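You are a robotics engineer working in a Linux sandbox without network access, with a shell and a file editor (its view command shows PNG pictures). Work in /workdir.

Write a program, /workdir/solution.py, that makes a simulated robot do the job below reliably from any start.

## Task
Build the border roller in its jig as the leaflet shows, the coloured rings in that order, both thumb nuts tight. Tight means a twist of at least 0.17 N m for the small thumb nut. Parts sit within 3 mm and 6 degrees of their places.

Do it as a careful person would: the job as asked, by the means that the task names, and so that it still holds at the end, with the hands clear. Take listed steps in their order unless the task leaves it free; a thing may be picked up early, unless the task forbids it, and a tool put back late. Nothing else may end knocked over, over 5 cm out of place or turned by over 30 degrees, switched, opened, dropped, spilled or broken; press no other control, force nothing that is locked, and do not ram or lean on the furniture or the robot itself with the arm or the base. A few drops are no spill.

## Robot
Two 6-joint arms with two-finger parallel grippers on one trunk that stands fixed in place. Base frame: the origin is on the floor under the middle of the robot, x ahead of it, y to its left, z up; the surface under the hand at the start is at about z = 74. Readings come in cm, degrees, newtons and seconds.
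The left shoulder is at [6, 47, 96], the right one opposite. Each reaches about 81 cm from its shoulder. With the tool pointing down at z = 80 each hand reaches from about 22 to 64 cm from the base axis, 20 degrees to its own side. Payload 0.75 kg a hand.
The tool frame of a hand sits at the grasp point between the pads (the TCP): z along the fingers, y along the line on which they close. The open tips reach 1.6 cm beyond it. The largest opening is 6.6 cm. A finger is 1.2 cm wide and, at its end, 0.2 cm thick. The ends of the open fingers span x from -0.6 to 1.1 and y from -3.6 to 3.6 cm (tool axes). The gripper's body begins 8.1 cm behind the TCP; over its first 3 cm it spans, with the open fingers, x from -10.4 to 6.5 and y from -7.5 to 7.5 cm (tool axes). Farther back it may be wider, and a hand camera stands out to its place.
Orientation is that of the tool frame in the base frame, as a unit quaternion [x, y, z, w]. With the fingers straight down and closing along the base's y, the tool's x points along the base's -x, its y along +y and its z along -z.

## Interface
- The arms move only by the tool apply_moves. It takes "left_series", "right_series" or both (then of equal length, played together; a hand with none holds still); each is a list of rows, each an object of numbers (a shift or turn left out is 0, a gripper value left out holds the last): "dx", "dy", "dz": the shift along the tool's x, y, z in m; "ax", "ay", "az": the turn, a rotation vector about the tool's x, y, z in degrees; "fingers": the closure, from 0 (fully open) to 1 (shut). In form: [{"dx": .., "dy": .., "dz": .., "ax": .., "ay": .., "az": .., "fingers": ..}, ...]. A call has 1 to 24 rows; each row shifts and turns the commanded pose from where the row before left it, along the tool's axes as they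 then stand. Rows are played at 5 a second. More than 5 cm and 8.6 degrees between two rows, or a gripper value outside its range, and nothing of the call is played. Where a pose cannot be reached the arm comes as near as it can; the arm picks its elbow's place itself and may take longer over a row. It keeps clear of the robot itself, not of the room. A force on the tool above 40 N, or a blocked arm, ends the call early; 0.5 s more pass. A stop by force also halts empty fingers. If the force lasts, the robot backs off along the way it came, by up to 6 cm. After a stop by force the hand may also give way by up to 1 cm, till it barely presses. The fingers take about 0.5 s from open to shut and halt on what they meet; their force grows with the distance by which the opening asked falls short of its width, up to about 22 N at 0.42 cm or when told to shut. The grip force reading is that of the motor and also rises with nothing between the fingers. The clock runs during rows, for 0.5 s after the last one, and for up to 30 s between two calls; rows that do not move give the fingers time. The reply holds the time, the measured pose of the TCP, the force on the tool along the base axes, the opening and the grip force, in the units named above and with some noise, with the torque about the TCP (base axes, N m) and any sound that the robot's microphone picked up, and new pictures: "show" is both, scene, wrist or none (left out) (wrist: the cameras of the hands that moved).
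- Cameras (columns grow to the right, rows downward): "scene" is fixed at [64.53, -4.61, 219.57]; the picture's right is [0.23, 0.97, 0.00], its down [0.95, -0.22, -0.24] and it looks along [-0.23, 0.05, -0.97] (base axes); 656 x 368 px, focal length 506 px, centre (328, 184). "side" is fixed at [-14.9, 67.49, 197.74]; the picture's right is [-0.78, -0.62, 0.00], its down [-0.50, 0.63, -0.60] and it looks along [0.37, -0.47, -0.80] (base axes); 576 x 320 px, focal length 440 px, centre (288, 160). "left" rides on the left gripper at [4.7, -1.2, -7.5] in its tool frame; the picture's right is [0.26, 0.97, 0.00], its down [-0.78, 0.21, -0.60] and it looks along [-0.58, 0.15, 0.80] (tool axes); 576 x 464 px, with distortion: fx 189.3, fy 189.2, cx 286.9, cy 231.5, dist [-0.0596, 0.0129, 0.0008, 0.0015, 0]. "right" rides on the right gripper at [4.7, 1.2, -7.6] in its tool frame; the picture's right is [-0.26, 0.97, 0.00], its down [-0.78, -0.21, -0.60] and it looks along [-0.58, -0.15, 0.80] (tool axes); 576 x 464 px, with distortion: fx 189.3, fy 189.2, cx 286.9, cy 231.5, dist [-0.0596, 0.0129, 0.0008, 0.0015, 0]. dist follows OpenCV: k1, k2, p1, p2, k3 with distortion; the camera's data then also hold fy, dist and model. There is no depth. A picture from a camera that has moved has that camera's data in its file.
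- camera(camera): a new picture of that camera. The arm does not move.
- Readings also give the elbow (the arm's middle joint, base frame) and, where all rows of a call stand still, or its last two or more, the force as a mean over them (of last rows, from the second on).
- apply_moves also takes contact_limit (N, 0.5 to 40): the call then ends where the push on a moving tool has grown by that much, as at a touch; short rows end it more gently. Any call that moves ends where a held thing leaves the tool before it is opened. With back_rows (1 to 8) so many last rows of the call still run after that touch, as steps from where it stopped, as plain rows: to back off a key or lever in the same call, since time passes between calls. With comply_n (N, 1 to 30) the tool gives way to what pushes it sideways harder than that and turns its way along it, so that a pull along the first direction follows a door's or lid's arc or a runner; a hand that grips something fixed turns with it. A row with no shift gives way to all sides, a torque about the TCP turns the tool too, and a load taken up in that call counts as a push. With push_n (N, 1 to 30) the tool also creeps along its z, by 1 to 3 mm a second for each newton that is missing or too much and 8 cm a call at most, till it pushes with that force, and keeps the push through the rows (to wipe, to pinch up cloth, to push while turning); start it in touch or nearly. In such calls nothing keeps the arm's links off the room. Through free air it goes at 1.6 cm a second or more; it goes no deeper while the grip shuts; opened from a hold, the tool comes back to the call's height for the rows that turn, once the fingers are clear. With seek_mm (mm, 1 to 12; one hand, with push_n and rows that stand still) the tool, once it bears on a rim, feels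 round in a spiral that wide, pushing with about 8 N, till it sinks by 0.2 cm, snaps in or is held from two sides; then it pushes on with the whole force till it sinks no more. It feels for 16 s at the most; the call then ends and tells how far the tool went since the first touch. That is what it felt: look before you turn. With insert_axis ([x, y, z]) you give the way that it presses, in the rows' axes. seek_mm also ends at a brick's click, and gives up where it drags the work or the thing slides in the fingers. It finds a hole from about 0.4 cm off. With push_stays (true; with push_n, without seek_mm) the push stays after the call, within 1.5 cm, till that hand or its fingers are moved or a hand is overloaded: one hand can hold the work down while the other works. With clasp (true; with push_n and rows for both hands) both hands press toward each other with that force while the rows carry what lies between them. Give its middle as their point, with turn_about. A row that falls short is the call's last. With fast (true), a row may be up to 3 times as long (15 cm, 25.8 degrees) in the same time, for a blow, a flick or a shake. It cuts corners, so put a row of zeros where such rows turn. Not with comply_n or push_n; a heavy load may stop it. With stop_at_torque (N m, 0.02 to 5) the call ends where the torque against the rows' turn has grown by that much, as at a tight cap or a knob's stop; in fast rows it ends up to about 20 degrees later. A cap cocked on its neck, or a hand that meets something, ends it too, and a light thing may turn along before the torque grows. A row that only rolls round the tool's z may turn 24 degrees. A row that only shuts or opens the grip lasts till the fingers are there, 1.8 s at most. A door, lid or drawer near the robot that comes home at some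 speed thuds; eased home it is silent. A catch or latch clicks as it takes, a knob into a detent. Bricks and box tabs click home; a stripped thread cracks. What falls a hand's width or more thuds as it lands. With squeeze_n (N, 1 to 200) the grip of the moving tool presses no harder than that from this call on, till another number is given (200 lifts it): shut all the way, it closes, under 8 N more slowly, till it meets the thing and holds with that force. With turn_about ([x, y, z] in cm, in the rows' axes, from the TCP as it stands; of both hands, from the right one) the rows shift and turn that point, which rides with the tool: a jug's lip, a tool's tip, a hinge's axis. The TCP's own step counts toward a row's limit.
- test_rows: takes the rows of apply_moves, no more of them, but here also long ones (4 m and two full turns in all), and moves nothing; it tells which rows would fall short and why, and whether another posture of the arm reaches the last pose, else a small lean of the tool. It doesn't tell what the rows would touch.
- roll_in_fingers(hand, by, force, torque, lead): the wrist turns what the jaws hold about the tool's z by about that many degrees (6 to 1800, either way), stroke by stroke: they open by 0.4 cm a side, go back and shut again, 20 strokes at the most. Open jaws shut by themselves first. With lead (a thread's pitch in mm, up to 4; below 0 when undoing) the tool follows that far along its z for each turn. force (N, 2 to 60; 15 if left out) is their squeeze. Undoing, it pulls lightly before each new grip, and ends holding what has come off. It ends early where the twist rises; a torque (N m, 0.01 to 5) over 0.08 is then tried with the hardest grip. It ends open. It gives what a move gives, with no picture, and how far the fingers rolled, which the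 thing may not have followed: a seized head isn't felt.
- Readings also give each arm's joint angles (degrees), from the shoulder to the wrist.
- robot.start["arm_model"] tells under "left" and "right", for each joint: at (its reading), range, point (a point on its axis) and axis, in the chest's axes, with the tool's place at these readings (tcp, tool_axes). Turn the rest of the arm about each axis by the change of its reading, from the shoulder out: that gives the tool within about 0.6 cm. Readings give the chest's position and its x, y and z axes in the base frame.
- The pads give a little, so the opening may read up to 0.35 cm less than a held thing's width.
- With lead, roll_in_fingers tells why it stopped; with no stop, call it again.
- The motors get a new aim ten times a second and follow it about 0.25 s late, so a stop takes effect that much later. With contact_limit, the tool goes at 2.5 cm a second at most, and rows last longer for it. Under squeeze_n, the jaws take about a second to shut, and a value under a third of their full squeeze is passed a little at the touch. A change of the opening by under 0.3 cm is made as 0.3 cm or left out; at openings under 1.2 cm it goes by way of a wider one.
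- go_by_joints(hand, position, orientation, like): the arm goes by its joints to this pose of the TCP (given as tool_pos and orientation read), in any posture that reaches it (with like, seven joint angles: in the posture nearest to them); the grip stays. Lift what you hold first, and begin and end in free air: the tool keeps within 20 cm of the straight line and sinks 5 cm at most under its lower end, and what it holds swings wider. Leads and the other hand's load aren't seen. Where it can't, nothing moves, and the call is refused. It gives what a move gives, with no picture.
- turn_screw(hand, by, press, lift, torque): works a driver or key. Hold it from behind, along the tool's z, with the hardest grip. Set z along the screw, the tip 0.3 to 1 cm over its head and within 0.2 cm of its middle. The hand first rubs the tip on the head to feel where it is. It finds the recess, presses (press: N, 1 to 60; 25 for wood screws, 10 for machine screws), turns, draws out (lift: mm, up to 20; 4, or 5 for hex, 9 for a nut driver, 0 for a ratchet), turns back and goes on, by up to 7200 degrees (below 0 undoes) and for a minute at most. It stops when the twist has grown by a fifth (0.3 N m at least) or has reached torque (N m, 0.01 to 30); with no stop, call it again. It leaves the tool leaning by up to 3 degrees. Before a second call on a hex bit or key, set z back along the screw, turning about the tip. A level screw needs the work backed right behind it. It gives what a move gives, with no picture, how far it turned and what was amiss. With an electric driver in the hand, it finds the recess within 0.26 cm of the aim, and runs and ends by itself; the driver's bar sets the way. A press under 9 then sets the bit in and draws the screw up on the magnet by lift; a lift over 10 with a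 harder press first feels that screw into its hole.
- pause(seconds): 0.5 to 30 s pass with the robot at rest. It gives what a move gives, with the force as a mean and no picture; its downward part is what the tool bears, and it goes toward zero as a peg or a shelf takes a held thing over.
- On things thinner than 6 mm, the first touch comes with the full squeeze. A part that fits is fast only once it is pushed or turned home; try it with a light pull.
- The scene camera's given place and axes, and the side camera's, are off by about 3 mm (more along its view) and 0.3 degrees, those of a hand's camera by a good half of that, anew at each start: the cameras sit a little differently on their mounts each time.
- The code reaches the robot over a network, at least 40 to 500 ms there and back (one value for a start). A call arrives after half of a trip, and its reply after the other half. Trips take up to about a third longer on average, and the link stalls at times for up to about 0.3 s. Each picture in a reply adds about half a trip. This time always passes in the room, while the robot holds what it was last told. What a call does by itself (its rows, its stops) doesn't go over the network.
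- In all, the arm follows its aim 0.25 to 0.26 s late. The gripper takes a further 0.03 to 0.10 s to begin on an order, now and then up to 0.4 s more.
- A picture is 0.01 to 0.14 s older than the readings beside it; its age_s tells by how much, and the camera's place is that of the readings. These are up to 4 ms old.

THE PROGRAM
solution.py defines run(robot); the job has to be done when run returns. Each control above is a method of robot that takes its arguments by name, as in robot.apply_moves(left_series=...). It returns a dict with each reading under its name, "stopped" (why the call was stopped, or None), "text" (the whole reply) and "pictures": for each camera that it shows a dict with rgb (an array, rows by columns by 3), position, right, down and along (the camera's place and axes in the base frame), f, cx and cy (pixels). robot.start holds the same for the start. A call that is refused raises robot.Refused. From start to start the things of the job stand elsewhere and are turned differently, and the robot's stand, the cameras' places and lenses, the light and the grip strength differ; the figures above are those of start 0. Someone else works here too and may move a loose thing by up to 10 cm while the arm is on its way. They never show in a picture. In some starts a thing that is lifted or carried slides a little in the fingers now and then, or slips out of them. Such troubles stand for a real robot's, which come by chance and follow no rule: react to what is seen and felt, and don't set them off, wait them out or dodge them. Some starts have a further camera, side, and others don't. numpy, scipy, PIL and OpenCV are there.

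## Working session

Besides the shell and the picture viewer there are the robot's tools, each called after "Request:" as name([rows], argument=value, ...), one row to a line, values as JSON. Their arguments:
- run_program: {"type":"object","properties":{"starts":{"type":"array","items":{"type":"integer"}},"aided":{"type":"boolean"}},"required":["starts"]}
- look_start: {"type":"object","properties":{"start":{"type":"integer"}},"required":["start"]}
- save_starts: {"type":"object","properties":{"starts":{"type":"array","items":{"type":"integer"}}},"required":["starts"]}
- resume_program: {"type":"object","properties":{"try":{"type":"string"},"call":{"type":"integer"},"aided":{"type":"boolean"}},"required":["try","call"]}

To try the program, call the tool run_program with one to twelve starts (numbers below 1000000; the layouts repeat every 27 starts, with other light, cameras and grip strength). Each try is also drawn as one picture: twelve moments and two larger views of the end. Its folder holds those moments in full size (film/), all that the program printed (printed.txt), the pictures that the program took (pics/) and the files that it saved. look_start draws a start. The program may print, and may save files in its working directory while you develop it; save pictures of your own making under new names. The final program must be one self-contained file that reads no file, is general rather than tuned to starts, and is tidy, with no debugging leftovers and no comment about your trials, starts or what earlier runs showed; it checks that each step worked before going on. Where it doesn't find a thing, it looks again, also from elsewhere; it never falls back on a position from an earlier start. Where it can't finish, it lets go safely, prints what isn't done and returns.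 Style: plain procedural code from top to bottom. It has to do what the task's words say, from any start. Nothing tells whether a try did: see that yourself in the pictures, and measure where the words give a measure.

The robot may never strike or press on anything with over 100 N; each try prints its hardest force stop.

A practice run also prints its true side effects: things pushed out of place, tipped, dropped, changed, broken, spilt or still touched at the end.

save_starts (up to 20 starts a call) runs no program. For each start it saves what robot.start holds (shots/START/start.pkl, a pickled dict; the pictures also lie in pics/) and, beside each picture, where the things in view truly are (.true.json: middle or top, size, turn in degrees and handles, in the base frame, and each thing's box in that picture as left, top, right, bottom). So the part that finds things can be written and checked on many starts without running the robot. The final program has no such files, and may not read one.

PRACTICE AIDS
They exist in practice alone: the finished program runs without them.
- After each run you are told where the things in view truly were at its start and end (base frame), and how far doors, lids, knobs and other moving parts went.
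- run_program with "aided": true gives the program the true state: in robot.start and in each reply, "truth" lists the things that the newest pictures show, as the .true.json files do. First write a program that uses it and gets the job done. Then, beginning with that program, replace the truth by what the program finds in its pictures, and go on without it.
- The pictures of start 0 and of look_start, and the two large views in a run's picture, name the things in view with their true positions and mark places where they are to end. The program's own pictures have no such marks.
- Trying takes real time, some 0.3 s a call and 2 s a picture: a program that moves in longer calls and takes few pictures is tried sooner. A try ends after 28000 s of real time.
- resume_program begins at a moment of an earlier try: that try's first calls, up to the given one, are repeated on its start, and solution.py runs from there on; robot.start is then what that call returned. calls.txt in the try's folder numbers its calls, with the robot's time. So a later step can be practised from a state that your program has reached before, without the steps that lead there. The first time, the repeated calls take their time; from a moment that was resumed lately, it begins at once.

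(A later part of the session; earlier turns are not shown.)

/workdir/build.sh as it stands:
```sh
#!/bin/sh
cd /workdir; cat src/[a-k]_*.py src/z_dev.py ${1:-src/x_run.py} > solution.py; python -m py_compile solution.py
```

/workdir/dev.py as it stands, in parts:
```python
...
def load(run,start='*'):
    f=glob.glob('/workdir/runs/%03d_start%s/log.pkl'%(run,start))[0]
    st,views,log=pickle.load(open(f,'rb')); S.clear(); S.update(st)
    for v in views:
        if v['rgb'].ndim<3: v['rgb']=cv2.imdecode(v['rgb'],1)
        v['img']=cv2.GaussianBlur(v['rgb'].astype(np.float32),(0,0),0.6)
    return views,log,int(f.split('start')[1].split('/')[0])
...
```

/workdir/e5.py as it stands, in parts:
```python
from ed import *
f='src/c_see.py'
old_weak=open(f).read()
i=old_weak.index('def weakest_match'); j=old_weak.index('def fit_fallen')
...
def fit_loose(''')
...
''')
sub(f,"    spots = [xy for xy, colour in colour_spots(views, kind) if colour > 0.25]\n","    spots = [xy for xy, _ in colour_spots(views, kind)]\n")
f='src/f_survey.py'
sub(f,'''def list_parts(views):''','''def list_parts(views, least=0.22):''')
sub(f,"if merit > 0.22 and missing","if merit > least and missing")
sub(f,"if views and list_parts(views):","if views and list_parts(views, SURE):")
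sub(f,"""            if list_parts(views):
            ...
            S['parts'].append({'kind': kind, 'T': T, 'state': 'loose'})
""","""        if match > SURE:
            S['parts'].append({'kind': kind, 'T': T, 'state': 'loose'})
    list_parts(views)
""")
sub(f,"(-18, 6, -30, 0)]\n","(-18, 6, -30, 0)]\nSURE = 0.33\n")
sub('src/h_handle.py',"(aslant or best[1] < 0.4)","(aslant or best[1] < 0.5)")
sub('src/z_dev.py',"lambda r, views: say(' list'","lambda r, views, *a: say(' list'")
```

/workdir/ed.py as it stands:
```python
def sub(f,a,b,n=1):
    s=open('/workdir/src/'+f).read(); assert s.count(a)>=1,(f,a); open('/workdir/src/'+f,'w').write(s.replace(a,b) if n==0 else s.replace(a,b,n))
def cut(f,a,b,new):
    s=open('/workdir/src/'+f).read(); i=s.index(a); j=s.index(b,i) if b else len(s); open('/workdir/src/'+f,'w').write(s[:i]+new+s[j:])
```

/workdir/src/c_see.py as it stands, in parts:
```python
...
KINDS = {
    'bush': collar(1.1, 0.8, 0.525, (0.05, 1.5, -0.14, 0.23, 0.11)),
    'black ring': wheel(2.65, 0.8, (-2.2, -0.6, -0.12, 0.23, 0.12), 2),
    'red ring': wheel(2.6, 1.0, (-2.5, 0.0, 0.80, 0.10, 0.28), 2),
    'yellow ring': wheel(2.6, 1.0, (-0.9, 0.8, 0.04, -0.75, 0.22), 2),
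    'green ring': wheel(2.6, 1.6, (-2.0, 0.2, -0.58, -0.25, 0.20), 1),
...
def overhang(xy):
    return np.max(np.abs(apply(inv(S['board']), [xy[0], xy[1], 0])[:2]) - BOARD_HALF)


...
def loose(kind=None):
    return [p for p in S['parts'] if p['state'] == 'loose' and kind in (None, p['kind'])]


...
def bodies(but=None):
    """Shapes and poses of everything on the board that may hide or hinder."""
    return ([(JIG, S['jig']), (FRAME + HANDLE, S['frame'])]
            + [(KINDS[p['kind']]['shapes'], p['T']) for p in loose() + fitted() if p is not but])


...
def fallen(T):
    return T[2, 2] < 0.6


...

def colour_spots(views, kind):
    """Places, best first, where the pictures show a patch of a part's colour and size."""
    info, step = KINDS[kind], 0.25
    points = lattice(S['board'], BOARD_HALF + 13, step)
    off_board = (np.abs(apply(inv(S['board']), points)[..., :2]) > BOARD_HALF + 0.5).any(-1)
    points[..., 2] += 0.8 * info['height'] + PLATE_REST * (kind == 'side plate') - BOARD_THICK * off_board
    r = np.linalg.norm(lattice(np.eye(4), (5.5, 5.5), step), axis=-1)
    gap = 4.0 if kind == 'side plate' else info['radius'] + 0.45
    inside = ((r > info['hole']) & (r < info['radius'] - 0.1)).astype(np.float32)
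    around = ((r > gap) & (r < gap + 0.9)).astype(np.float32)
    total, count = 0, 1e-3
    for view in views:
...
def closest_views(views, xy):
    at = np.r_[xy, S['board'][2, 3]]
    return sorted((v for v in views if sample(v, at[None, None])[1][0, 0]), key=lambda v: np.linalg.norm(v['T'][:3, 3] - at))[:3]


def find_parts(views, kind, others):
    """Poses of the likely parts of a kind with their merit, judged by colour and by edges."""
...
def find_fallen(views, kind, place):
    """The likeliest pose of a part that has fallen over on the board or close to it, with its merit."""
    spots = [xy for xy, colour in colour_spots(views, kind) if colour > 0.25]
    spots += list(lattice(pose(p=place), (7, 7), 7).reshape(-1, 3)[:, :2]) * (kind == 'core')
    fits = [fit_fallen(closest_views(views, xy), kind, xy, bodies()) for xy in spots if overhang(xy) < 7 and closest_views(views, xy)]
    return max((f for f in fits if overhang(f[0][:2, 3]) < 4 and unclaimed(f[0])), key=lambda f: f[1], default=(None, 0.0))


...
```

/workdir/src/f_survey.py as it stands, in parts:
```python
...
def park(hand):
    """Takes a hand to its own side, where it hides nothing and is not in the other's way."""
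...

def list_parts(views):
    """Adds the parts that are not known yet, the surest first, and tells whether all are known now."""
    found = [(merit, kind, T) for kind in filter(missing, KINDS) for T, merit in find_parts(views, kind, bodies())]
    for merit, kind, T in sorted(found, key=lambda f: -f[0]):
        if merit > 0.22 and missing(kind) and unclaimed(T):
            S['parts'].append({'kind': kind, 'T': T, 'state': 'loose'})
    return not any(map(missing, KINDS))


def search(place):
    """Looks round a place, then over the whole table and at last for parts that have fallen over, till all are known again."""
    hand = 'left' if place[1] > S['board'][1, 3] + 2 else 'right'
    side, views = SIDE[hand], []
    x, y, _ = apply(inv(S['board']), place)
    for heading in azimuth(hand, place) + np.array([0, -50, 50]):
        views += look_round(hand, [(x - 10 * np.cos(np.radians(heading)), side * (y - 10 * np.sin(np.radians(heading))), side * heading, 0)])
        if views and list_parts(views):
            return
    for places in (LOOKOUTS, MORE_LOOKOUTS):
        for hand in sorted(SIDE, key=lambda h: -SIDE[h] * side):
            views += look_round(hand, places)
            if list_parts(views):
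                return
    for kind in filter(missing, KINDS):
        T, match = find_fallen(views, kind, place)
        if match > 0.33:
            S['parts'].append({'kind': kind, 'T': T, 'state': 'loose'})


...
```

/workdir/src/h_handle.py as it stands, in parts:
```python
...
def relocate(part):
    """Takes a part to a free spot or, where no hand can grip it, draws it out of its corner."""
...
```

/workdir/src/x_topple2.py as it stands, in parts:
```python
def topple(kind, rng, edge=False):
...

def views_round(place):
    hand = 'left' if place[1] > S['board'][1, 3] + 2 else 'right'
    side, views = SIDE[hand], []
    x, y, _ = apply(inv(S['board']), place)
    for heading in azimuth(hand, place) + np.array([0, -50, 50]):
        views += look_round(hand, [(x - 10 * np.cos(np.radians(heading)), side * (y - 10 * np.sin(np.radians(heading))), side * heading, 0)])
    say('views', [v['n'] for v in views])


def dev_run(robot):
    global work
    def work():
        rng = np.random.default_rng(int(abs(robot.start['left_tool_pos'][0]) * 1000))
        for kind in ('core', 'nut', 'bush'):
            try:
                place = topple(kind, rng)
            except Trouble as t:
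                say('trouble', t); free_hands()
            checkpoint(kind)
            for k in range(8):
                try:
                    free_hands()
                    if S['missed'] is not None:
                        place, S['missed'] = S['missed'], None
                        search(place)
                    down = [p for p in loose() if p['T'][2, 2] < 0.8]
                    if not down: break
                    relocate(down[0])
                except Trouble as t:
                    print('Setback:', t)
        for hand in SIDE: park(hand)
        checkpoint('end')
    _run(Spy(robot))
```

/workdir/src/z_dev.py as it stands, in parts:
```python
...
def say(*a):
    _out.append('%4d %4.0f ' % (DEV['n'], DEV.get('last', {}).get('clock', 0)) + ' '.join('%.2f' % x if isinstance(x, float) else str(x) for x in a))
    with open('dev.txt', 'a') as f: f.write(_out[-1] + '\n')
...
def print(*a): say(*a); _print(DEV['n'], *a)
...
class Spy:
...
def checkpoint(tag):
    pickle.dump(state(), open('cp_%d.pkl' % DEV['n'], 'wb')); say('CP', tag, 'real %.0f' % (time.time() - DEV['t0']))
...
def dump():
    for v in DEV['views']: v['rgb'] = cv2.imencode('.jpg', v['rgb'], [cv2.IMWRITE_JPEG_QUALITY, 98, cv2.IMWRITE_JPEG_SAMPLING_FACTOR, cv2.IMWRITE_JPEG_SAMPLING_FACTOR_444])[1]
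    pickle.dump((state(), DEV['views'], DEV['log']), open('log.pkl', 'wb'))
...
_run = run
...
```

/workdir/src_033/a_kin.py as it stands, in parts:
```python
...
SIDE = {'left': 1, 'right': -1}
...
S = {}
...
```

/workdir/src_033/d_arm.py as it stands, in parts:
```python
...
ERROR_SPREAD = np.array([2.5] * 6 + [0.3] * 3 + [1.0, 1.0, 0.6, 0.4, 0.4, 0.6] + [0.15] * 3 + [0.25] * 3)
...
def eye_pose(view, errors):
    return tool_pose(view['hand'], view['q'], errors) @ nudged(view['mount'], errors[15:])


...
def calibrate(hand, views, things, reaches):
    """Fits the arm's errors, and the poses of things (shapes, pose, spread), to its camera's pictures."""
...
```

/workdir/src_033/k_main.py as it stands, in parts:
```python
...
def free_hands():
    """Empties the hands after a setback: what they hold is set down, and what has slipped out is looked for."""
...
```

```bash
cd /workdir && sed -i "s#'src/#'#g; s#open(f).read()#open('src/'+f).read()#" e5.py && python e5.py && cat > t57.py <<'EOF'
from dev import *
# survey merits (lowest true, highest spare) with calibrated views
for f in sorted(glob.glob('runs/03[13]_start*/dev.txt')):
    run=int(f[5:8]); s=int(f.split('start')[1].split('/')[0])
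    V,log,_=load(run,s)
    k=[i for i,v in enumerate(V) if v['S']['parts']][0]
    S.clear(); S.update(pickle.loads(pickle.dumps(V[k]['S']))); known=S['parts']; S['parts']=[]
    vs=V[:k]
    for v in vs: v['T']=eye_pose(v,S[v['hand']]['errors'])
    out=[]
    for kind in ['core']:
        c=find_parts(vs,kind,bodies())
        tr=[m for T,m in c if any(p['kind']==kind and np.linalg.norm((p['T']-T)[:2,3])<1 for p in known)]
        fa=[m for T,m in c if not any(p['kind']==kind and np.linalg.norm((p['T']-T)[:2,3])<1 for p in known)]
        out.append('%s true %s false %.2f'%(kind,np.round(tr,2),max(fa+[0])))
    print(run,s,k,out,flush=True)
EOF
time python t57.py
```

```text
31 0 14 ['core true [0.24] false 0.15']
31 11 14 ['core true [0.39] false 0.27']
31 12 14 ['core true [0.24] false 0.25']
31 13 14 ['core true [0.29] false 0.23']
31 14 14 ['core true [0.3] false 0.15']
31 2 14 ['core true [0.35] false 0.24']
31 20 14 ['core true [0.39] false 0.19']
31 3 14 ['core true [0.36] false 0.28']
31 4 14 ['core true [0.34] false 0.24']
31 5 14 ['core true [0.32] false 0.21']
31 7 14 ['core true [0.4] false 0.17']
31 8 14 ['core true [0.27] false 0.32']
33 0 14 ['core true [0.24] false 0.14']
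33 16 14 ['core true [0.3] false 0.22']
33 17 14 ['core true [0.37] false 0.12']
33 18 14 ['core true [0.26] false 0.18']
33 19 14 ['core true [0.41] false 0.18']
33 21 14 ['core true [0.25] false 0.21']
33 23 14 ['core true [0.33] false 0.17']
33 24 14 ['core true [0.32] false 0.20']
33 25 14 ['core true [0.32] false 0.21']
33 5 14 ['core true [0.32] false 0.22']
33 6 14 ['core true [0.35] false 0.24']
33 7 14 ['core true [0.39] false 0.18']
real	1m20.640s
user	2m26.188s
sys	0m1.740s
```

```bash
cd /workdir && cat > t57.py <<'EOF'
from dev import *
# survey merits of the core (true, best false), with and without the balanced match, views calibrated as in the survey
bal=balanced
for f in sorted(glob.glob('runs/03[13]_start*/dev.txt')):
    run=int(f[5:8]); s=int(f.split('start')[1].split('/')[0])
    V,log,_=load(run,s)
    k=[i for i,v in enumerate(V) if v['S']['parts']][0]
    known=V[k]['S']['parts']
    S.clear(); S.update(pickle.loads(pickle.dumps(V[k-1]['S']))); S['parts']=[]
    vs=V[:k]
    for hand in SIDE:
        S[hand]['errors']=np.zeros(len(ERROR_SPREAD))
        calibrate(hand,[v for v in vs if v['hand']==hand],[],(30,20,10,5,3))
    out=[]
    for name,balanced in (('old',lambda views,shapes,T,m,o:(T,m)),('new',bal)):
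        c=find_parts(vs,'core',bodies())
        near=lambda T:any(p['kind']=='core' and np.linalg.norm((p['T']-T)[:2,3])<1 for p in known)
        out.append('%s true %.2f false %.2f'%(name,max([m for T,m in c if near(T)]+[0]),max([m for T,m in c if not near(T)]+[0])))
    print(run,s,k,out,flush=True)
EOF
time python t57.py
```

```text
31 0 14 ['old true 0.23 false 0.14', 'new true 0.23 false 0.14']
31 11 14 ['old true 0.39 false 0.26', 'new true 0.39 false 0.26']
31 12 14 ['old true 0.24 false 0.25', 'new true 0.24 false 0.25']
31 13 14 ['old true 0.28 false 0.21', 'new true 0.28 false 0.21']
31 14 14 ['old true 0.29 false 0.15', 'new true 0.29 false 0.15']
31 2 14 ['old true 0.36 false 0.24', 'new true 0.36 false 0.24']
31 20 14 ['old true 0.38 false 0.20', 'new true 0.38 false 0.20']
31 3 14 ['old true 0.35 false 0.25', 'new true 0.35 false 0.25']
31 4 14 ['old true 0.34 false 0.21', 'new true 0.34 false 0.21']
31 5 14 ['old true 0.31 false 0.20', 'new true 0.31 false 0.20']
31 7 14 ['old true 0.40 false 0.17', 'new true 0.40 false 0.17']
31 8 14 ['old true 0.27 false 0.32', 'new true 0.27 false 0.32']
33 0 14 ['old true 0.23 false 0.14', 'new true 0.23 false 0.14']
33 16 14 ['old true 0.28 false 0.22', 'new true 0.28 false 0.22']
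33 17 14 ['old true 0.37 false 0.11', 'new true 0.37 false 0.11']
33 18 14 ['old true 0.26 false 0.19', 'new true 0.26 false 0.19']
33 19 14 ['old true 0.40 false 0.17', 'new true 0.40 false 0.17']
33 21 14 ['old true 0.25 false 0.21', 'new true 0.25 false 0.21']
33 23 14 ['old true 0.33 false 0.17', 'new true 0.33 false 0.17']
33 24 14 ['old true 0.31 false 0.21', 'new true 0.31 false 0.21']
33 25 14 ['old true 0.27 false 0.21', 'new true 0.27 false 0.21']
33 5 14 ['old true 0.32 false 0.23', 'new true 0.32 false 0.23']
33 6 14 ['old true 0.35 false 0.22', 'new true 0.35 false 0.22']
33 7 14 ['old true 0.38 false 0.17', 'new true 0.38 false 0.17']
real	2m24.958s
user	4m33.949s
sys	0m2.231s
```

```bash
cd /workdir && cat > t58.py <<'EOF'
from dev import *
# all kinds: merit, colour and match of the weakest true part and of the best unclaimed false one
res={k:[] for k in KINDS}
for f in sorted(glob.glob('runs/03[13]_start*/dev.txt')):
    run=int(f[5:8]); s=int(f.split('start')[1].split('/')[0])
    if run==31 and s in (0,5,7): continue
    V,log,_=load(run,s)
    k=[i for i,v in enumerate(V) if v['S']['parts']][0]
    known=V[k]['S']['parts']
    S.clear(); S.update(pickle.loads(pickle.dumps(V[k-1]['S']))); S['parts']=[]
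    vs=V[:k]
    for hand in SIDE:
        S[hand]['errors']=np.zeros(len(ERROR_SPREAD))
        calibrate(hand,[v for v in vs if v['hand']==hand],[],(30,20,10,5,3))
    for kind in KINDS:
        c=[]
        for xy,colour in colour_spots(vs,kind):
            if closest_views(vs,xy):
                T,m=fit_loose(closest_views(vs,xy),kind,xy,bodies(),1.5 if kind in('core','side plate') else 0.6)
                d=[p['kind'] for p in known if np.linalg.norm((p['T']-T)[:2,3])<2]
                c.append((np.sqrt(colour)*m,colour,m,'true' if kind in d else 'other' if d else 'false'))
        res[kind].append(c)
pickle.dump(res,open('t58.pkl','wb'))
for kind,r in res.items():
    for tag in ('true','false'):
        a=np.array([x[:3] for c in r for x in c if x[3]==tag]).reshape(-1,3)
        if len(a): print('%-12s %-5s n %3d merit %s colour %s match %s'%(kind,tag,len(a),*[np.percentile(a[:,i],[0,10,50,90,100]) for i in range(3)]))
EOF
time python t58.py
```

```text
bush         true  n  42 merit [0.25 0.32 0.41 0.55 0.59] colour [0.42 0.61 0.78 0.83 0.86] match [0.31 0.38 0.48 0.62 0.74]
bush         false n 105 merit [0.03 0.05 0.08 0.14 0.2 ] colour [0.28 0.35 0.39 0.52 0.63] match [0.06 0.08 0.12 0.21 0.29]
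black ring   true  n  42 merit [0.26 0.32 0.4  0.5  0.52] colour [0.41 0.63 0.72 0.79 0.82] match [0.31 0.38 0.48 0.58 0.64]
black ring   false n  77 merit [0.03 0.05 0.07 0.1  0.19] colour [0.23 0.25 0.28 0.36 0.4 ] match [0.06 0.1  0.13 0.18 0.33]
red ring     true  n  42 merit [0.32 0.44 0.54 0.59 0.66] colour [0.73 0.86 0.91 0.93 0.94] match [0.33 0.46 0.56 0.65 0.72]
yellow ring  true  n  42 merit [0.3  0.43 0.55 0.63 0.66] colour [0.64 0.7  0.85 0.89 0.9 ] match [0.32 0.46 0.6  0.7  0.73]
yellow ring  false n  12 merit [0.04 0.05 0.06 0.08 0.12] colour [0.1  0.1  0.11 0.14 0.15] match [0.13 0.14 0.17 0.26 0.31]
green ring   true  n  21 merit [0.5  0.54 0.57 0.6  0.63] colour [0.59 0.8  0.86 0.89 0.91] match [0.54 0.58 0.63 0.67 0.72]
core         true  n  21 merit [0.23 0.25 0.32 0.38 0.4 ] colour [0.4  0.42 0.56 0.62 0.67] match [0.34 0.37 0.43 0.49 0.54]
core         false n  77 merit [0.03 0.04 0.07 0.1  0.11] colour [0.22 0.26 0.3  0.36 0.44] match [0.06 0.08 0.12 0.19 0.21]
end disc     true  n  21 merit [0.28 0.38 0.49 0.57 0.63] colour [0.29 0.55 0.8  0.86 0.87] match [0.44 0.51 0.57 0.63 0.7 ]
end disc     false n  88 merit [0.04 0.05 0.08 0.11 0.13] colour [0.21 0.23 0.27 0.31 0.36] match [0.09 0.11 0.15 0.21 0.25]
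side plate   true  n  21 merit [0.29 0.31 0.34 0.36 0.37] colour [0.8  0.82 0.84 0.86 0.87] match [0.31 0.33 0.37 0.39 0.4 ]
side plate   false n  20 merit [0.04 0.04 0.06 0.08 0.09] colour [0.11 0.12 0.12 0.13 0.14] match [0.1  0.12 0.18 0.22 0.27]
nut          true  n  40 merit [0.29 0.38 0.46 0.54 0.59] colour [0.41 0.59 0.69 0.77 0.81] match [0.39 0.49 0.57 0.63 0.67]
nut          false n  55 merit [0.06 0.09 0.11 0.14 0.23] colour [0.15 0.2  0.34 0.42 0.53] match [0.12 0.15 0.2  0.27 0.32]
real	6m16.489s
user	11m31.467s
sys	0m2.357s
```

```bash
cd /workdir && cat > e6.py <<'EOF'
from ed import *
f='f_survey.py'
sub(f,'''def list_parts(views, least=0.22):''','''def list_parts(views):''')
sub(f,"if merit > least and missing","if merit > 0.22 and missing")
sub(f,"list_parts(views, SURE)","list_parts(views)")
sub(f,"""        if match > SURE:
            S['parts'].append({'kind': kind, 'T': T, 'state': 'loose'})
    list_parts(views)
""","""        if match > 0.33:
            S['parts'].append({'kind': kind, 'T': T, 'state': 'loose'})
""")
sub(f,"SURE = 0.33\n","")
EOF
python e6.py && cat > t59.py <<'EOF'
from dev import *
# the fallen bush of run 036 in the full search
for s in (1,9,2,4,14):
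    L=open('runs/036_start%d/dev.txt'%s).read().split('\n')
    t=[l for l in L if 'toppled bush' in l]; e=[l for l in L if ' fallen bush' in l]
    print(s,t,e)
    if not t or not e: continue
    a,b=int(t[0].split()[0]),int(e[0].split()[0])
    V,log,_=load(36,s); vs=[v for v in V if a<v['n']<=b]; S.clear(); S.update(vs[-1]['S'])
    print([(xy.round(1),round(float(c),2)) for xy,c in colour_spots(vs,'bush')])
    t0=time.time(); T,m=find_fallen(vs,'bush',np.zeros(3)); print(m,T is not None and (T[:3,3],T[:3,2]),time.time()-t0)
EOF
python t59.py
```

```text
1 [' 120  380 toppled bush [37.62 25.5  76.74] [0.96 0.18 0.22]'] [' 153  499  fallen bush 0.00 False']
[(array([37.6, -0.5]), 0.76), (array([69.3, 24.5]), 0.5), (array([ 73.3, -15. ]), 0.49), (array([70.6, 10.5]), 0.4), (array([71.1,  6.2]), 0.38), (array([70.3, 13.7]), 0.36), (array([71.6,  1.7]), 0.34)]
0.0 False 5.047370672225952
9 ['  67  186 toppled bush [35.47 -9.09 76.78] [ 0.18 -0.97  0.19]'] [' 100  310  fallen bush 0.00 False']
[(array([36.8,  5.9]), 0.77), (array([ 67.6, -10.9]), 0.54), (array([73.4, 28.3]), 0.48), (array([71.3, 14.6]), 0.4), (array([71.9, 17.8]), 0.39), (array([70.8, 10.6]), 0.38), (array([70.5,  6.8]), 0.35)]
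0.0 False 5.040487766265869
2 [] []
4 [' 141  445 toppled bush [ 50.6  -25.19  76.79] [-0.61  0.78  0.15]'] [' 173  570  fallen bush 0.00 False']
[(array([ 66.6, -18. ]), 0.8), (array([ 80.4, -22.2]), 0.59), (array([74.6, 15.3]), 0.53), (array([ 80.4, -19.5]), 0.45), (array([77.4, -2.7]), 0.37), (array([76.6,  1.3]), 0.37), (array([76.1,  4.5]), 0.36)]
0.0 False 4.079318284988403
14 [' 121  404 toppled bush [ 37.44 -12.64  76.78] [ 0.34 -0.93  0.16]'] [' 154  530  fallen bush 0.00 False']
[(array([53.2, -3.4]), 0.68), (array([ 64. , -10.7]), 0.5), (array([64.2, 29.1]), 0.49), (array([64. , 15.1]), 0.38), (array([64.2,  6.3]), 0.37), (array([64. , 10.8]), 0.37), (array([64.2, 18.3]), 0.36)]
0.0 False 4.132504224777222
```

```bash
cd /workdir && cat > e7.py <<'EOF'
from ed import *
f='c_see.py'
sub(f,'def colour_spots(views, kind):','def colour_spots(views, kind, margin=13):')
sub(f,'"""Places, best first, where the pictures show a patch of a part\'s colour and size."""','"""Places on the board or within a margin of it, best first, where the pictures show a patch of a part\'s colour and size."""')
sub(f,"BOARD_HALF + 13, step","BOARD_HALF + margin, step")
sub(f,"[xy for xy, _ in colour_spots(views, kind)]","[xy for xy, _ in colour_spots(views, kind, 3.5)]")
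sub(f,"for xy in spots if overhang(xy) < 7 and closest_views(views, xy)]","for xy in spots if overhang(xy) < 7 and closest_views(views, xy)]")
EOF
python e7.py && sed -i "s/colour_spots(vs,'bush')/colour_spots(vs,'bush',3.5)/" t59.py && python t59.py
```

```text
1 [' 120  380 toppled bush [37.62 25.5  76.74] [0.96 0.18 0.22]'] [' 153  499  fallen bush 0.00 False']
[(array([37.6, -0.5]), 0.76), (array([39.1, 25.2]), 0.34), (array([37.1, -8.3]), 0.26), (array([ 39.6, -36.5]), 0.15)]
0.3878073064299935 (array([38.83, 25.24, 75.98]), array([-0.96, -0.25,  0.11])) 4.8429107666015625
9 ['  67  186 toppled bush [35.47 -9.09 76.78] [ 0.18 -0.97  0.19]'] [' 100  310  fallen bush 0.00 False']
[(array([36.8,  5.9]), 0.77), (array([36.1, -9.1]), 0.27), (array([43.2, 34.3]), 0.25), (array([46.8, 36.8]), 0.24), (array([ 47.2, -26.5]), 0.13), (array([ 48. , -23.5]), 0.12), (array([41. , 33.1]), 0.1)]
0.4719688874521754 (array([35.99, -9.  , 75.83]), array([ 0.14, -0.99,  0.  ])) 6.91138482093811
2 [] []
4 [' 141  445 toppled bush [ 50.6  -25.19  76.79] [-0.61  0.78  0.15]'] [' 173  570  fallen bush 0.00 False']
[(array([ 66.6, -18. ]), 0.8), (array([41.9,  6.8]), 0.32), (array([ 50.9, -24.5]), 0.27), (array([ 54.9, -35.2]), 0.15), (array([45.4,  6. ]), 0.14), (array([43.1,  9. ]), 0.12), (array([ 56.4, -33. ]), 0.1)]
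0.5863837782737913 (array([ 50.69, -24.8 ,  76.11]), array([-0.61,  0.79,  0.04])) 6.787982940673828
14 [' 121  404 toppled bush [ 37.44 -12.64  76.78] [ 0.34 -0.93  0.16]'] [' 154  530  fallen bush 0.00 False']
[(array([53.2, -3.4]), 0.68), (array([ 38.2, -12.7]), 0.26), (array([35.2, -2.9]), 0.23), (array([ 27. , -32.4]), 0.22), (array([ 26.5, -35.2]), 0.17), (array([36. , -0.4]), 0.11), (array([ 29.2, -34.9]), 0.1)]
0.34931090289372696 (array([ 38.28, -13.56,  75.91]), array([-0.3 ,  0.95, -0.09])) 6.857603549957275
```

```bash
cd /workdir && python - <<'EOF'
s=open('src/x_topple2.py').read()
a=s.index('def views_round'); 
s=s[:a]+'''def dev_run(robot):
    global work
    def work():
        rng = np.random.default_rng(int(abs(robot.start['left_tool_pos'][0]) * 1000))
        for kind in ('nut', 'bush', 'core'):
            others = loose(kind)[1:]
            try:
                place = topple(kind, rng)
            except Trouble as t:
                say('trouble', t); free_hands()
            checkpoint(kind)
            for k in range(6):
                try:
                    free_hands()
                    if S['missed'] is not None:
                        place, S['missed'] = S['missed'], None
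                        search(place)
                    down = [p for p in loose(kind) if not any(p is o for o in others)]
                    if not down: break
                    relocate(down[0])
                    if not fallen(down[0]['T']): say('STOOD', kind, down[0]['T'][:3, 3]); break
                except Trouble as t:
                    print('Setback:', t)
        for hand in SIDE: park(hand)
        checkpoint('end')
    _run(Spy(robot))
'''
open('src/x_topple3.py','w').write(s)
EOF
./build.sh src/x_topple3.py
```

```text
(no output)
```

Request:
run_program(starts=[1,9,12,14])

```text
start 1: the program crashed; ended at 260 s after 94 calls; force stops 0; side effects: none; picture: runs/037_start1/film.png
truly, at the start (base frame, cm): white bush middle [32.6, -9.3, 75.3], turned 51.0 degrees; square core middle [60.7, 11.0, 79.1], turned 47.0 degrees; black bar ring middle [46.0, 32.1, 75.3], turned -117.0 degrees; red dot ring middle [48.5, -25.0, 75.4], turned -32.0 degrees; yellow diamond ring middle [29.7, 20.0, 75.3], turned 112.0 degrees; green leaf ring middle [55.4, -35.4, 75.7], turned -126.0 degrees; yellow diamond ring middle [55.1, 23.1, 75.4], turned 74.0 degrees; red dot ring middle [43.3, 11.0, 75.4], turned -146.0 degrees; black bar ring middle [40.1, -15.5, 75.3], turned 87.0 degrees; end disc middle [39.5, -37.0, 75.3], turned -30.0 degrees; white bush middle [36.9, 0.2, 75.3], turned 25.0 degrees; blue side plate middle [55.5, -26.5, 76.0], turned -90.0 degrees; small thumb nut middle [60.1, -5.0, 75.6], turned -38.0 degrees; small thumb nut middle [63.8, -10.0, 74.7], turned -129.0 degrees; blue roller frame middle [49.5, -4.6, 81.4], turned -90.0 degrees; roller work board middle [46.0, -1.0, 76.0], turned -90.0 degrees
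truly, at the end (base frame, cm): white bush middle [37.9, 26.2, 75.9], turned 104.0 degrees; square core middle [60.7, 11.0, 79.1], turned 47.0 degrees; black bar ring middle [46.0, 32.1, 75.3], turned -117.0 degrees; red dot ring middle [48.5, -25.0, 75.4], turned -32.0 degrees; yellow diamond ring middle [29.7, 20.0, 75.3], turned 112.0 degrees; green leaf ring middle [55.4, -35.4, 75.7], turned -126.0 degrees; yellow diamond ring middle [55.1, 23.1, 75.4], turned 74.0 degrees; red dot ring middle [43.3, 11.0, 75.4], turned -146.0 degrees; black bar ring middle [40.1, -15.5, 75.3], turned 87.0 degrees; end disc middle [39.5, -37.0, 75.3], turned -30.0 degrees; white bush middle [36.9, 0.2, 75.3], turned 25.0 degrees; blue side plate middle [55.5, -26.5, 76.0], turned -90.0 degrees; small thumb nut middle [42.0, -6.9, 75.6], turned -139.0 degrees; small thumb nut middle [63.8, -10.0, 74.7], turned -129.0 degrees; blue roller frame middle [49.5, -4.6, 81.4], turned -90.0 degrees; roller work board middle [46.0, -1.0, 76.0], turned -90.0 degrees
40 Setback: the nut has moved
42 Setback: the nut has moved
46 Setback: the fingers have no room round the nut
real 272 s
Traceback (most recent call last):
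  File "solution.py", line 2029, in run
    try: dev_run(robot)
         ~~~~~~~^^^^^^^
  File "solution.py", line 2082, in dev_run
    _run(Spy(robot))
    ~~~~^^^^^^^^^^^^
  File "solution.py", line 1943, in run
    work()
    ~~~~^^
  File "solution.py", line 2073, in work
    search(place)
    ~~~~~~^^^^^^^
  File "solution.py", line 1079, in search
    if list_parts(views, SURE):
                         ^^^^
NameError: name 'SURE' is not defined

start 9: the program crashed; ended at 279 s after 85 calls; force stops 0; side effects: none; picture: runs/037_start9/film.png
truly, at the start (base frame, cm): white bush middle [28.0, -7.9, 74.4], turned 70.0 degrees; square core middle [54.3, 15.0, 79.1], turned 94.0 degrees; black bar ring middle [47.6, 36.9, 75.3], turned -132.0 degrees; red dot ring middle [42.9, -3.7, 75.4], turned -60.0 degrees; yellow diamond ring middle [29.7, 22.9, 75.3], turned 107.0 degrees; green leaf ring middle [35.8, -28.8, 75.7], turned 78.0 degrees; yellow diamond ring middle [59.3, 30.9, 75.4], turned 86.0 degrees; red dot ring middle [44.7, 21.8, 75.4], turned 72.0 degrees; black bar ring middle [41.1, -20.3, 75.3], turned -155.0 degrees; end disc middle [48.2, -25.2, 75.3], turned -89.0 degrees; white bush middle [36.5, 6.0, 75.3], turned -90.0 degrees; blue side plate middle [55.5, -21.5, 76.0], turned -90.0 degrees; small thumb nut middle [53.2, -13.1, 75.6], turned -29.0 degrees; small thumb nut middle [58.0, -0.9, 75.6], turned -5.0 degrees; blue roller frame middle [49.5, 0.4, 81.4], turned -90.0 degrees; roller work board middle [46.0, 4.0, 76.0], turned -90.0 degrees
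truly, at the end (base frame, cm): white bush middle [35.8, -9.4, 75.9], turned -171.0 degrees; square core middle [54.3, 15.0, 79.1], turned 94.0 degrees; black bar ring middle [47.6, 36.9, 75.3], turned -132.0 degrees; red dot ring middle [35.5, -0.5, 75.4], turned -69.0 degrees; yellow diamond ring middle [29.7, 22.9, 75.3], turned 107.0 degrees; green leaf ring middle [35.8, -28.8, 75.7], turned 78.0 degrees; yellow diamond ring middle [59.3, 30.9, 75.4], turned 86.0 degrees; red dot ring middle [44.7, 21.8, 75.4], turned 72.0 degrees; black bar ring middle [41.1, -20.3, 75.3], turned -155.0 degrees; end disc middle [48.2, -25.2, 75.3], turned -89.0 degrees; white bush middle [36.5, 6.0, 75.3], turned -90.0 degrees; blue side plate middle [55.5, -21.5, 76.0], turned -90.0 degrees; small thumb nut middle [42.0, 10.2, 75.6], turned -147.0 degrees; small thumb nut middle [58.0, -0.9, 75.6], turned -5.0 degrees; blue roller frame middle [49.5, 0.4, 81.4], turned -90.0 degrees; roller work board middle [46.0, 4.0, 76.0], turned -90.0 degrees
37 Setback: the nut has moved
39 Setback: the nut has moved
42 Setback: the nut has moved
real 296 s
Traceback (most recent call last):
  File "solution.py", line 2029, in run
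    try: dev_run(robot)
         ~~~~~~~^^^^^^^
  File "solution.py", line 2082, in dev_run
    _run(Spy(robot))
    ~~~~^^^^^^^^^^^^
  File "solution.py", line 1943, in run
    work()
    ~~~~^^
  File "solution.py", line 2073, in work
    search(place)
    ~~~~~~^^^^^^^
  File "solution.py", line 1079, in search
    if list_parts(views, SURE):
                         ^^^^
NameError: name 'SURE' is not defined

start 12: the program crashed; ended at 331 s after 106 calls; force stops 0; side effects: none; picture: runs/037_start12/film.png
truly, at the start (base frame, cm): white bush middle [28.1, 28.6, 74.4], turned -162.0 degrees; square core middle [61.3, 10.6, 79.1], turned 156.0 degrees; black bar ring middle [43.9, 36.3, 75.3], turned 147.0 degrees; red dot ring middle [57.8, -16.7, 75.4], turned 58.0 degrees; yellow diamond ring middle [39.1, 22.2, 75.4], turned -85.0 degrees; green leaf ring middle [36.5, -33.5, 75.7], turned -30.0 degrees; yellow diamond ring middle [62.7, 21.6, 75.2], turned 90.0 degrees; red dot ring middle [46.5, 14.1, 75.4], turned 131.0 degrees; black bar ring middle [61.7, -6.1, 75.3], turned -78.0 degrees; end disc middle [53.5, -34.2, 75.3], turned -10.0 degrees; white bush middle [36.5, 1.0, 75.3], turned -90.0 degrees; blue side plate middle [55.5, -26.5, 76.0], turned -90.0 degrees; small thumb nut middle [34.1, -3.3, 75.6], turned 101.0 degrees; small thumb nut middle [47.3, -23.6, 75.6], turned -110.0 degrees; blue roller frame middle [49.5, -4.6, 81.4], turned -90.0 degrees; roller work board middle [46.0, -1.0, 76.0], turned -90.0 degrees
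truly, at the end (base frame, cm): white bush middle [54.0, 14.9, 75.3], turned 147.0 degrees; square core middle [39.5, 16.8, 76.5], turned 108.0 degrees; black bar ring middle [44.0, 36.2, 75.3], turned 147.0 degrees; red dot ring middle [57.9, -16.8, 75.4], turned 58.0 degrees; yellow diamond ring middle [39.2, 22.1, 75.4], turned -85.0 degrees; green leaf ring middle [36.6, -33.6, 75.7], turned -30.0 degrees; yellow diamond ring middle [62.8, 21.5, 75.2], turned 90.0 degrees; red dot ring middle [46.6, 14.0, 75.4], turned 130.0 degrees; black bar ring middle [61.8, -6.2, 75.3], turned -79.0 degrees; end disc middle [53.6, -34.3, 75.3], turned -10.0 degrees; white bush middle [36.6, 0.9, 75.3], turned -90.0 degrees; blue side plate middle [55.6, -26.6, 76.0], turned -90.0 degrees; small thumb nut middle [34.2, -3.4, 75.6], turned 100.0 degrees; small thumb nut middle [44.1, -25.7, 76.1], turned 162.0 degrees; blue roller frame middle [49.6, -4.7, 81.4], turned -90.0 degrees; roller work board middle [46.1, -1.1, 76.0], turned -90.0 degrees
37 Setback: the nut has moved
41 Setback: the nut has moved
45 Setback: the nut has moved
49 Setback: the nut has moved
51 Setback: the nut has moved
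55 Setback: the nut has moved
real 338 s
Traceback (most recent call last):
  File "solution.py", line 2029, in run
    try: dev_run(robot)
         ~~~~~~~^^^^^^^
  File "solution.py", line 2082, in dev_run
    _run(Spy(robot))
    ~~~~^^^^^^^^^^^^
  File "solution.py", line 1943, in run
    work()
    ~~~~^^
  File "solution.py", line 2073, in work
    search(place)
    ~~~~~~^^^^^^^
  File "solution.py", line 1079, in search
    if list_parts(views, SURE):
                         ^^^^
NameError: name 'SURE' is not defined

start 14: the program crashed; ended at 279 s after 81 calls; force stops 0; side effects: none; picture: runs/037_start14/film.png
truly, at the start (base frame, cm): white bush middle [29.3, 12.4, 75.3], turned -8.0 degrees; square core middle [55.0, 17.0, 79.1], turned 166.0 degrees; black bar ring middle [43.0, 37.6, 75.3], turned -128.0 degrees; red dot ring middle [30.7, -6.9, 75.4], turned 84.0 degrees; yellow diamond ring middle [32.5, 27.9, 75.4], turned -26.0 degrees; green leaf ring middle [43.4, -25.2, 75.7], turned -134.0 degrees; yellow diamond ring middle [54.8, 24.4, 75.4], turned 90.0 degrees; red dot ring middle [41.3, 21.2, 75.4], turned -99.0 degrees; black bar ring middle [31.0, -15.0, 75.3], turned -12.0 degrees; end disc middle [27.7, -33.4, 75.3], turned 69.0 degrees; white bush middle [53.0, -3.2, 75.3], turned -63.0 degrees; blue side plate middle [50.5, -21.5, 76.0], turned -90.0 degrees; small thumb nut middle [50.3, 5.5, 75.6], turned 121.0 degrees; small thumb nut middle [59.0, -4.5, 74.7], turned -102.0 degrees; blue roller frame middle [44.5, 0.4, 81.4], turned -90.0 degrees; roller work board middle [41.0, 4.0, 76.0], turned -90.0 degrees
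truly, at the end (base frame, cm): white bush middle [38.0, -12.8, 75.9], turned -161.0 degrees; square core middle [55.0, 17.0, 79.1], turned 166.0 degrees; black bar ring middle [43.0, 37.6, 75.3], turned -128.0 degrees; red dot ring middle [30.7, -6.9, 75.4], turned 84.0 degrees; yellow diamond ring middle [32.5, 27.9, 75.4], turned -26.0 degrees; green leaf ring middle [43.4, -25.2, 75.7], turned -134.0 degrees; yellow diamond ring middle [54.8, 24.4, 75.4], turned 90.0 degrees; red dot ring middle [41.3, 21.2, 75.4], turned -99.0 degrees; black bar ring middle [31.0, -15.0, 75.3], turned -12.0 degrees; end disc middle [27.7, -33.4, 75.3], turned 69.0 degrees; white bush middle [53.0, -3.2, 75.3], turned -63.0 degrees; blue side plate middle [50.5, -21.5, 76.0], turned -90.0 degrees; small thumb nut middle [34.3, 17.9, 76.1], turned 7.0 degrees; small thumb nut middle [59.0, -4.5, 74.7], turned -102.0 degrees; blue roller frame middle [44.5, 0.4, 81.4], turned -90.0 degrees; roller work board middle [41.0, 4.0, 76.0], turned -90.0 degrees
39 Setback: the nut has moved
43 Setback: the nut has moved
47 Setback: the fingers have no room round the nut
50 Setback: the nut has moved
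54 Setback: the nut has moved
55 Setback: the nut has moved
real 290 s
Traceback (most recent call last):
  File "solution.py", line 2029, in run
    try: dev_run(robot)
         ~~~~~~~^^^^^^^
  File "solution.py", line 2082, in dev_run
    _run(Spy(robot))
    ~~~~^^^^^^^^^^^^
  File "solution.py", line 1943, in run
    work()
    ~~~~^^
  File "solution.py", line 2073, in work
    search(place)
    ~~~~~~^^^^^^^
  File "solution.py", line 1079, in search
    if list_parts(views, SURE):
                         ^^^^
NameError: name 'SURE' is not defined
```

```bash
cd /workdir && sed -i 's/list_parts(views, SURE)/list_parts(views)/' src/f_survey.py && cat > lint.py <<'EOF'
import ast,sys,builtins,symtable
src=open(sys.argv[1]).read(); top=symtable.symtable(src,'s','exec')
defined={s.get_name() for s in top.get_symbols() if s.is_assigned() or s.is_imported() or s.is_namespace()}|set(dir(builtins))
used=set()
def walk(t):
    for s in t.get_symbols():
        if s.is_referenced() and (s.is_global() or t is top):
            used.add(s.get_name())
            if s.get_name() not in defined: print('UNDEFINED',s.get_name(),'in',t.get_name())
        if t is not top and s.is_local() and not s.is_referenced() and not s.get_name().startswith(('_','.')) and len(sys.argv)>2:
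            free=any(s.get_name() in [x.get_name() for x in c.get_symbols() if x.is_free()] for c in t.get_children())
            if not free: print('unused local',s.get_name(),'in',t.get_name())
    for c in t.get_children(): walk(c)
walk(top)
if len(sys.argv)>2: print('unused globals',sorted(defined-set(dir(builtins))-used))
EOF
echo ' && python lint.py solution.py' | tr -d '\n' > /tmp/x && sed -i '$ s/$/ \&\& python lint.py solution.py/' build.sh && cat build.sh && ./build.sh src/x_topple3.py; for s in 1 12 14; do echo "== $s"; sed -n '/toppled nut/,/toppled bush/p' runs/037_start$s/dev.txt | cut -c1-150 | head -42; done
```

```text
#!/bin/sh
cd /workdir; cat src/[a-k]_*.py src/z_dev.py ${1:-src/x_run.py} > solution.py; python -m py_compile solution.py && python lint.py solution.py
== 1
  37  112 toppled nut [ 40.45 -28.88  76.75] [ 0.89 -0.4   0.21]
  37  112 CP nut real 128
  38  116      fit_loose nut 0.22 [ 41.3  -29.58  74.88]
  38  116      fit_loose nut 0.22 [ 64.26 -10.91  74.04]
  38  116  list 1 False 13
  39  120      fit_loose nut 0.22 [ 64.26 -10.91  74.04]
  39  120      fit_loose nut 0.30 [46.66 -4.98 74.89]
  39  120      fit_loose nut 0.25 [47.45 -2.25 74.9 ]
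  39  120  list 2 True 14
  40  128      fit_loose nut 0.29 [ 41.49 -29.36  74.83]
  40  128      fit_fallen nut 0.48 [ 41.7 -29.6  76.1] [-0.91  0.41 -0.03]
  40  128 Setback: the nut has moved
  42  138      fit_loose nut 0.26 [ 41.84 -29.25  74.91]
  42  138      fit_fallen nut 0.70 [ 41.19 -29.45  76.22] [ 0.92 -0.4   0.05]
  42  138 Setback: the nut has moved
  44  150      fit_loose nut 0.41 [ 41.54 -29.54  74.86]
  44  150      fit_fallen nut 0.69 [ 41.23 -29.41  76.21] [ 0.91 -0.4  -0.08]
  44  150      again 0.69 [ 0.04  0.05  0.08  2.95  6.69 -0.27]
  46  153      fit_loose nut 0.39 [ 41.53 -29.5   74.91]
  46  153      fit_fallen nut 0.58 [ 41.31 -29.44  76.29] [ 0.92 -0.4  -0.03]
  46  153      again 0.58 [ 0.08 -0.03  0.04 -1.25 -2.85  0.18]
  46  153 Setback: the fingers have no room round the nut
  47  157      fit_loose nut 0.39 [ 41.59 -29.53  74.89]
  47  157      fit_fallen nut 0.77 [ 41.26 -29.4   76.35] [ 0.91 -0.4  -0.05]
  47  157      again 0.77 [-0.05  0.03  0.08  0.68  1.56 -0.07]
  49  160      fit_loose nut 0.36 [ 41.51 -29.52  74.77]
  49  160      fit_fallen nut 0.66 [ 41.18 -29.42  76.17] [ 0.91 -0.4  -0.09]
  49  160      again 0.66 [-0.07 -0.02 -0.16  0.82  1.82  0.18]
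  57  170      held 0.51 [-0.03 -0.06 -0.11  0.24 -3.09 -0.33]
  57  170  took 2.22 33.10 [-0.05 -0.06 -0.27 -0.03 -3.48 -0.44]
  59  178      held 0.52 [ 0.01  0.08  0.26 -0.34 -4.95  0.42]
  64  185      again 0.67 [ 0.1  -0.12 -0.12 -0.03 -0.24  0.  ]
  64  185  put down right [42.6 -7.8 74.9]
  64  185 STOOD nut [42.62 -7.86 74.92]
  68  200      again 0.68 [-0.03  0.08 -0.1  -0.01  0.   -0.  ]
  70  203      again 0.69 [ 0.   -0.02 -0.01 -0.06  0.02 -0.  ]
  78  212      held 0.68 [-0.    0.03  0.    0.08 -0.23 -0.06]
  78  212  took 2.07 32.90 [ 0.04  0.03 -0.    0.04 -0.48  0.2 ]
  83  224 toppled bush [37.62 25.5  76.74] [0.96 0.19 0.22]
== 12
  34  114 toppled nut [ 44.09 -24.41  76.84] [-0.3  -0.95  0.09]
  34  114 CP nut real 132
  36  121      fit_loose nut 0.35 [ 44.29 -25.43  74.89]
  36  121  list 1 True 14
  37  129      fit_loose nut 0.29 [ 44.3  -25.42  74.8 ]
  37  129      fit_fallen nut 0.56 [ 44.18 -25.21  76.17] [-0.29 -0.96 -0.01]
  37  129 Setback: the nut has moved
  39  139      fit_loose nut 0.17 [ 45.03 -24.82  74.92]
  39  139      fit_fallen nut 0.71 [ 44.13 -25.09  76.25] [-0.31 -0.95 -0.05]
  39  139      again 0.71 [-0.03  0.12  0.11  2.15 -0.61 -1.23]
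  41  142      fit_loose nut 0.15 [ 44.92 -24.91  74.89]
  41  142      fit_fallen nut 0.46 [ 44.02 -25.42  76.16] [0.31 0.95 0.07]
  41  142 Setback: the nut has moved
  41  142  move nut 0.29 right [ 43.81 -26.08  76.11]
  43  155      fit_loose nut 0.33 [ 44.11 -25.48  74.98]
  43  155      fit_fallen nut 0.53 [ 44.17 -25.38  76.12] [0.28 0.94 0.19]
  43  155      again 0.53 [ 0.17  0.04 -0.12  6.6  -2.42  1.72]
  45  159      fit_loose nut 0.29 [ 44.09 -25.52  75.12]
  45  159      fit_fallen nut 0.63 [ 44.24 -25.17  76.08] [-0.31 -0.95 -0.02]
  45  159 Setback: the nut has moved
  47  171      fit_loose nut 0.24 [ 44.87 -24.92  74.89]
  47  171      fit_fallen nut 0.70 [ 44.15 -25.08  76.19] [-0.31 -0.95 -0.05]
  47  171      again 0.70 [-0.09  0.09  0.14  2.04 -0.65 -0.16]
  49  174      fit_loose nut 0.21 [ 44.75 -25.01  75.06]
  49  174      fit_fallen nut 0.51 [ 44.03 -25.4   76.14] [0.31 0.95 0.08]
  49  174 Setback: the nut has moved
  49  174  move nut 0.29 right [ 43.81 -26.06  76.08]
  51  188      fit_loose nut 0.33 [ 44.11 -25.55  75.15]
  51  188      fit_fallen nut 0.58 [ 44.24 -25.2   76.19] [-0.31 -0.95 -0.02]
  51  188 Setback: the nut has moved
  53  200      fit_loose nut 0.20 [ 44.9  -24.86  74.93]
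  53  200      fit_fallen nut 0.71 [ 44.14 -25.05  76.22] [-0.33 -0.94 -0.07]
  53  200      again 0.71 [-0.08  0.14  0.07  2.72 -0.8  -1.81]
  55  203      fit_loose nut 0.23 [ 44.72 -24.81  74.92]
  55  203      fit_fallen nut 0.52 [ 45.06 -25.19  76.1 ] [ 0.94 -0.33 -0.05]
  55  203 Setback: the nut has moved
  59  219      again 0.72 [ 0.04 -0.04 -0.04  0.01 -0.01 -0.  ]
  61  222      again 0.79 [-0.05 -0.01 -0.03  0.01  0.03 -0.  ]
  65  228 trouble the fingers missed the bush
  65  228 CP bush real 238
  67  236      fit_loose bush 0.37 [28.36 28.98 73.98]
  67  236      fit_loose bush 0.25 [19.56 43.55 74.  ]
== 14
  36  115 toppled nut [33.68 16.76 76.72] [-0.12  0.96  0.25]
  36  115 CP nut real 131
  38  123      fit_loose nut 0.21 [31.4  26.58 74.91]
  38  123      fit_loose nut 0.16 [32.88 29.86 74.89]
  38  123      fit_loose nut 0.20 [55.37 23.08 74.9 ]
  38  123      fit_loose nut 0.25 [41.51  3.5  74.91]
  38  123      fit_loose nut 0.18 [34.28 26.7  74.91]
  38  123      fit_loose nut 0.20 [41.69  1.11 74.9 ]
  38  123  list 1 True 14
  39  132      fit_loose nut 0.24 [34.22 17.32 74.88]
  39  132      fit_fallen nut 0.53 [34.27 17.74 76.13] [-0.12  0.99 -0.01]
  39  132 Setback: the nut has moved
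  41  145      fit_loose nut 0.23 [35.   17.44 74.92]
  41  145      fit_fallen nut 0.74 [34.13 17.77 76.15] [-0.13  0.99 -0.05]
  41  145      again 0.74 [-0.13  0.03  0.05 -2.57 -0.29  0.66]
  43  148      fit_loose nut 0.19 [34.93 17.48 74.87]
  43  148      fit_fallen nut 0.60 [34.1  18.11 76.1 ] [ 0.11 -0.99  0.11]
  43  148 Setback: the nut has moved
  45  161      fit_loose nut 0.25 [34.26 17.34 75.03]
  45  161      fit_fallen nut 0.45 [34.2  17.84 76.3 ] [ 0.1  -0.99  0.13]
  45  161      again 0.45 [ 0.11 -0.27  0.18 -1.28 -0.2  -0.5 ]
  47  164      fit_loose nut 0.24 [34.94 18.3  74.92]
  47  164      fit_fallen nut 0.43 [34.17 18.   76.1 ] [ 0.13 -0.99 -0.02]
  47  164      again 0.43 [-0.05  0.16 -0.09  8.49  0.94  1.73]
  47  164 Setback: the fingers have no room round the nut
  48  169      fit_loose nut 0.31 [34.22 17.46 74.85]
  48  169      fit_fallen nut 0.50 [34.16 17.99 76.11] [ 0.11 -0.99 -0.01]
  48  169      again 0.50 [ 0.   -0.01  0.01 -0.49 -0.05 -0.86]
  50  172      fit_loose nut 0.22 [34.93 18.23 75.1 ]
  50  172      fit_fallen nut 0.52 [33.77 17.42 75.82] [-0.99 -0.16 -0.02]
  50  172 Setback: the nut has moved
  50  172  move nut 0.28 left [34.46 17.54 75.84]
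  52  188      fit_loose nut 0.24 [34.06 17.32 74.93]
  52  188      fit_loose nut 0.25 [34.97 18.07 74.93]
  52  188      fit_fallen nut 0.43 [33.95 17.54 75.6 ] [-0.95 -0.19 -0.25]
  52  188      again 0.43 [  0.15   0.13  -0.06   1.46 -13.16   1.71]
  54  191      fit_loose nut 0.30 [33.72 17.39 74.95]
  54  191      fit_loose nut 0.26 [34.22 17.48 75.03]
  54  191      fit_fallen nut 0.40 [34.05 17.5  76.02] [-0.96 -0.27  0.01]
  54  191 Setback: the nut has moved
  54  191  move nut 0.35 left [34.73 17.68 76.02]
  55  199      fit_loose nut 0.32 [34.05 17.57 74.92]
```

```bash
cd /workdir && cat t44.py && python t44.py 37 12 60 66; grep -n "bush" runs/031_start12/dev.txt | head -12
```

```text
from dev import *
run,s,a,b=map(int,sys.argv[1:5])
V,log,_=load(run,s)
v0=[v for v in V if v['n']<=a][-1]; S.clear(); S.update(v0['S'])
tips=corners((-0.1,0.7),(0,),(1.6,))
for n,name,kw,r in log:
    if a<=n<=b and name!='camera':
        hand=kw.get('hand') or ('left' if 'left_series' in kw else 'right')
        T=tool_pose(hand,read_joints(hand,r)); t=apply(T,tips); t=t[np.argmin(t[:,2])]
        print(n,name,len(kw.get(hand+'_series',[])),'tip',t,'lean %.0f'%np.degrees(np.arccos(-T[2,2])),'w',r[hand+'_width'],'F',r[hand+'_force'])
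60 go_by_joints 0 tip [28.68 29.03 79.05] lean 39 w 3.6 F [0.3, 0.5, -1.1]
61 apply_moves 6 tip [28.61 28.83 76.12] lean 40 w 3.6 F [-3.1, 1.5, 3.7]
62 apply_moves 2 tip [28.57 28.87 75.95] lean 40 w 3.6 F [-0.9, 0.3, 1.4]
63 apply_moves 4 tip [28.75 28.89 75.14] lean 40 w 3.48 F [-7.3, 7.2, 24.7]
64 apply_moves 2 tip [28.74 28.93 75.11] lean 40 w 4.44 F [-7.1, 6.7, 26.0]
65 apply_moves 5 tip [28.74 28.87 78.91] lean 40 w 4.56 F [2.5, -1.3, -4.9]
66 apply_moves 24 tip [20.88 33.82 93.75] lean 7 w 6.58 F [4.6, -3.4, -0.4]
2:  20   59 CP fit the bush real 166
3:  20   59  plan bush 0.90 left [36.68  1.4  74.99]
196: 418  797 CP fit the bush real 1220
197: 418  797  plan bush 0.30 left [28.32 28.99 74.11]
205: 434  839  plan bush 0.85 left [58.23 11.37 74.98]
```

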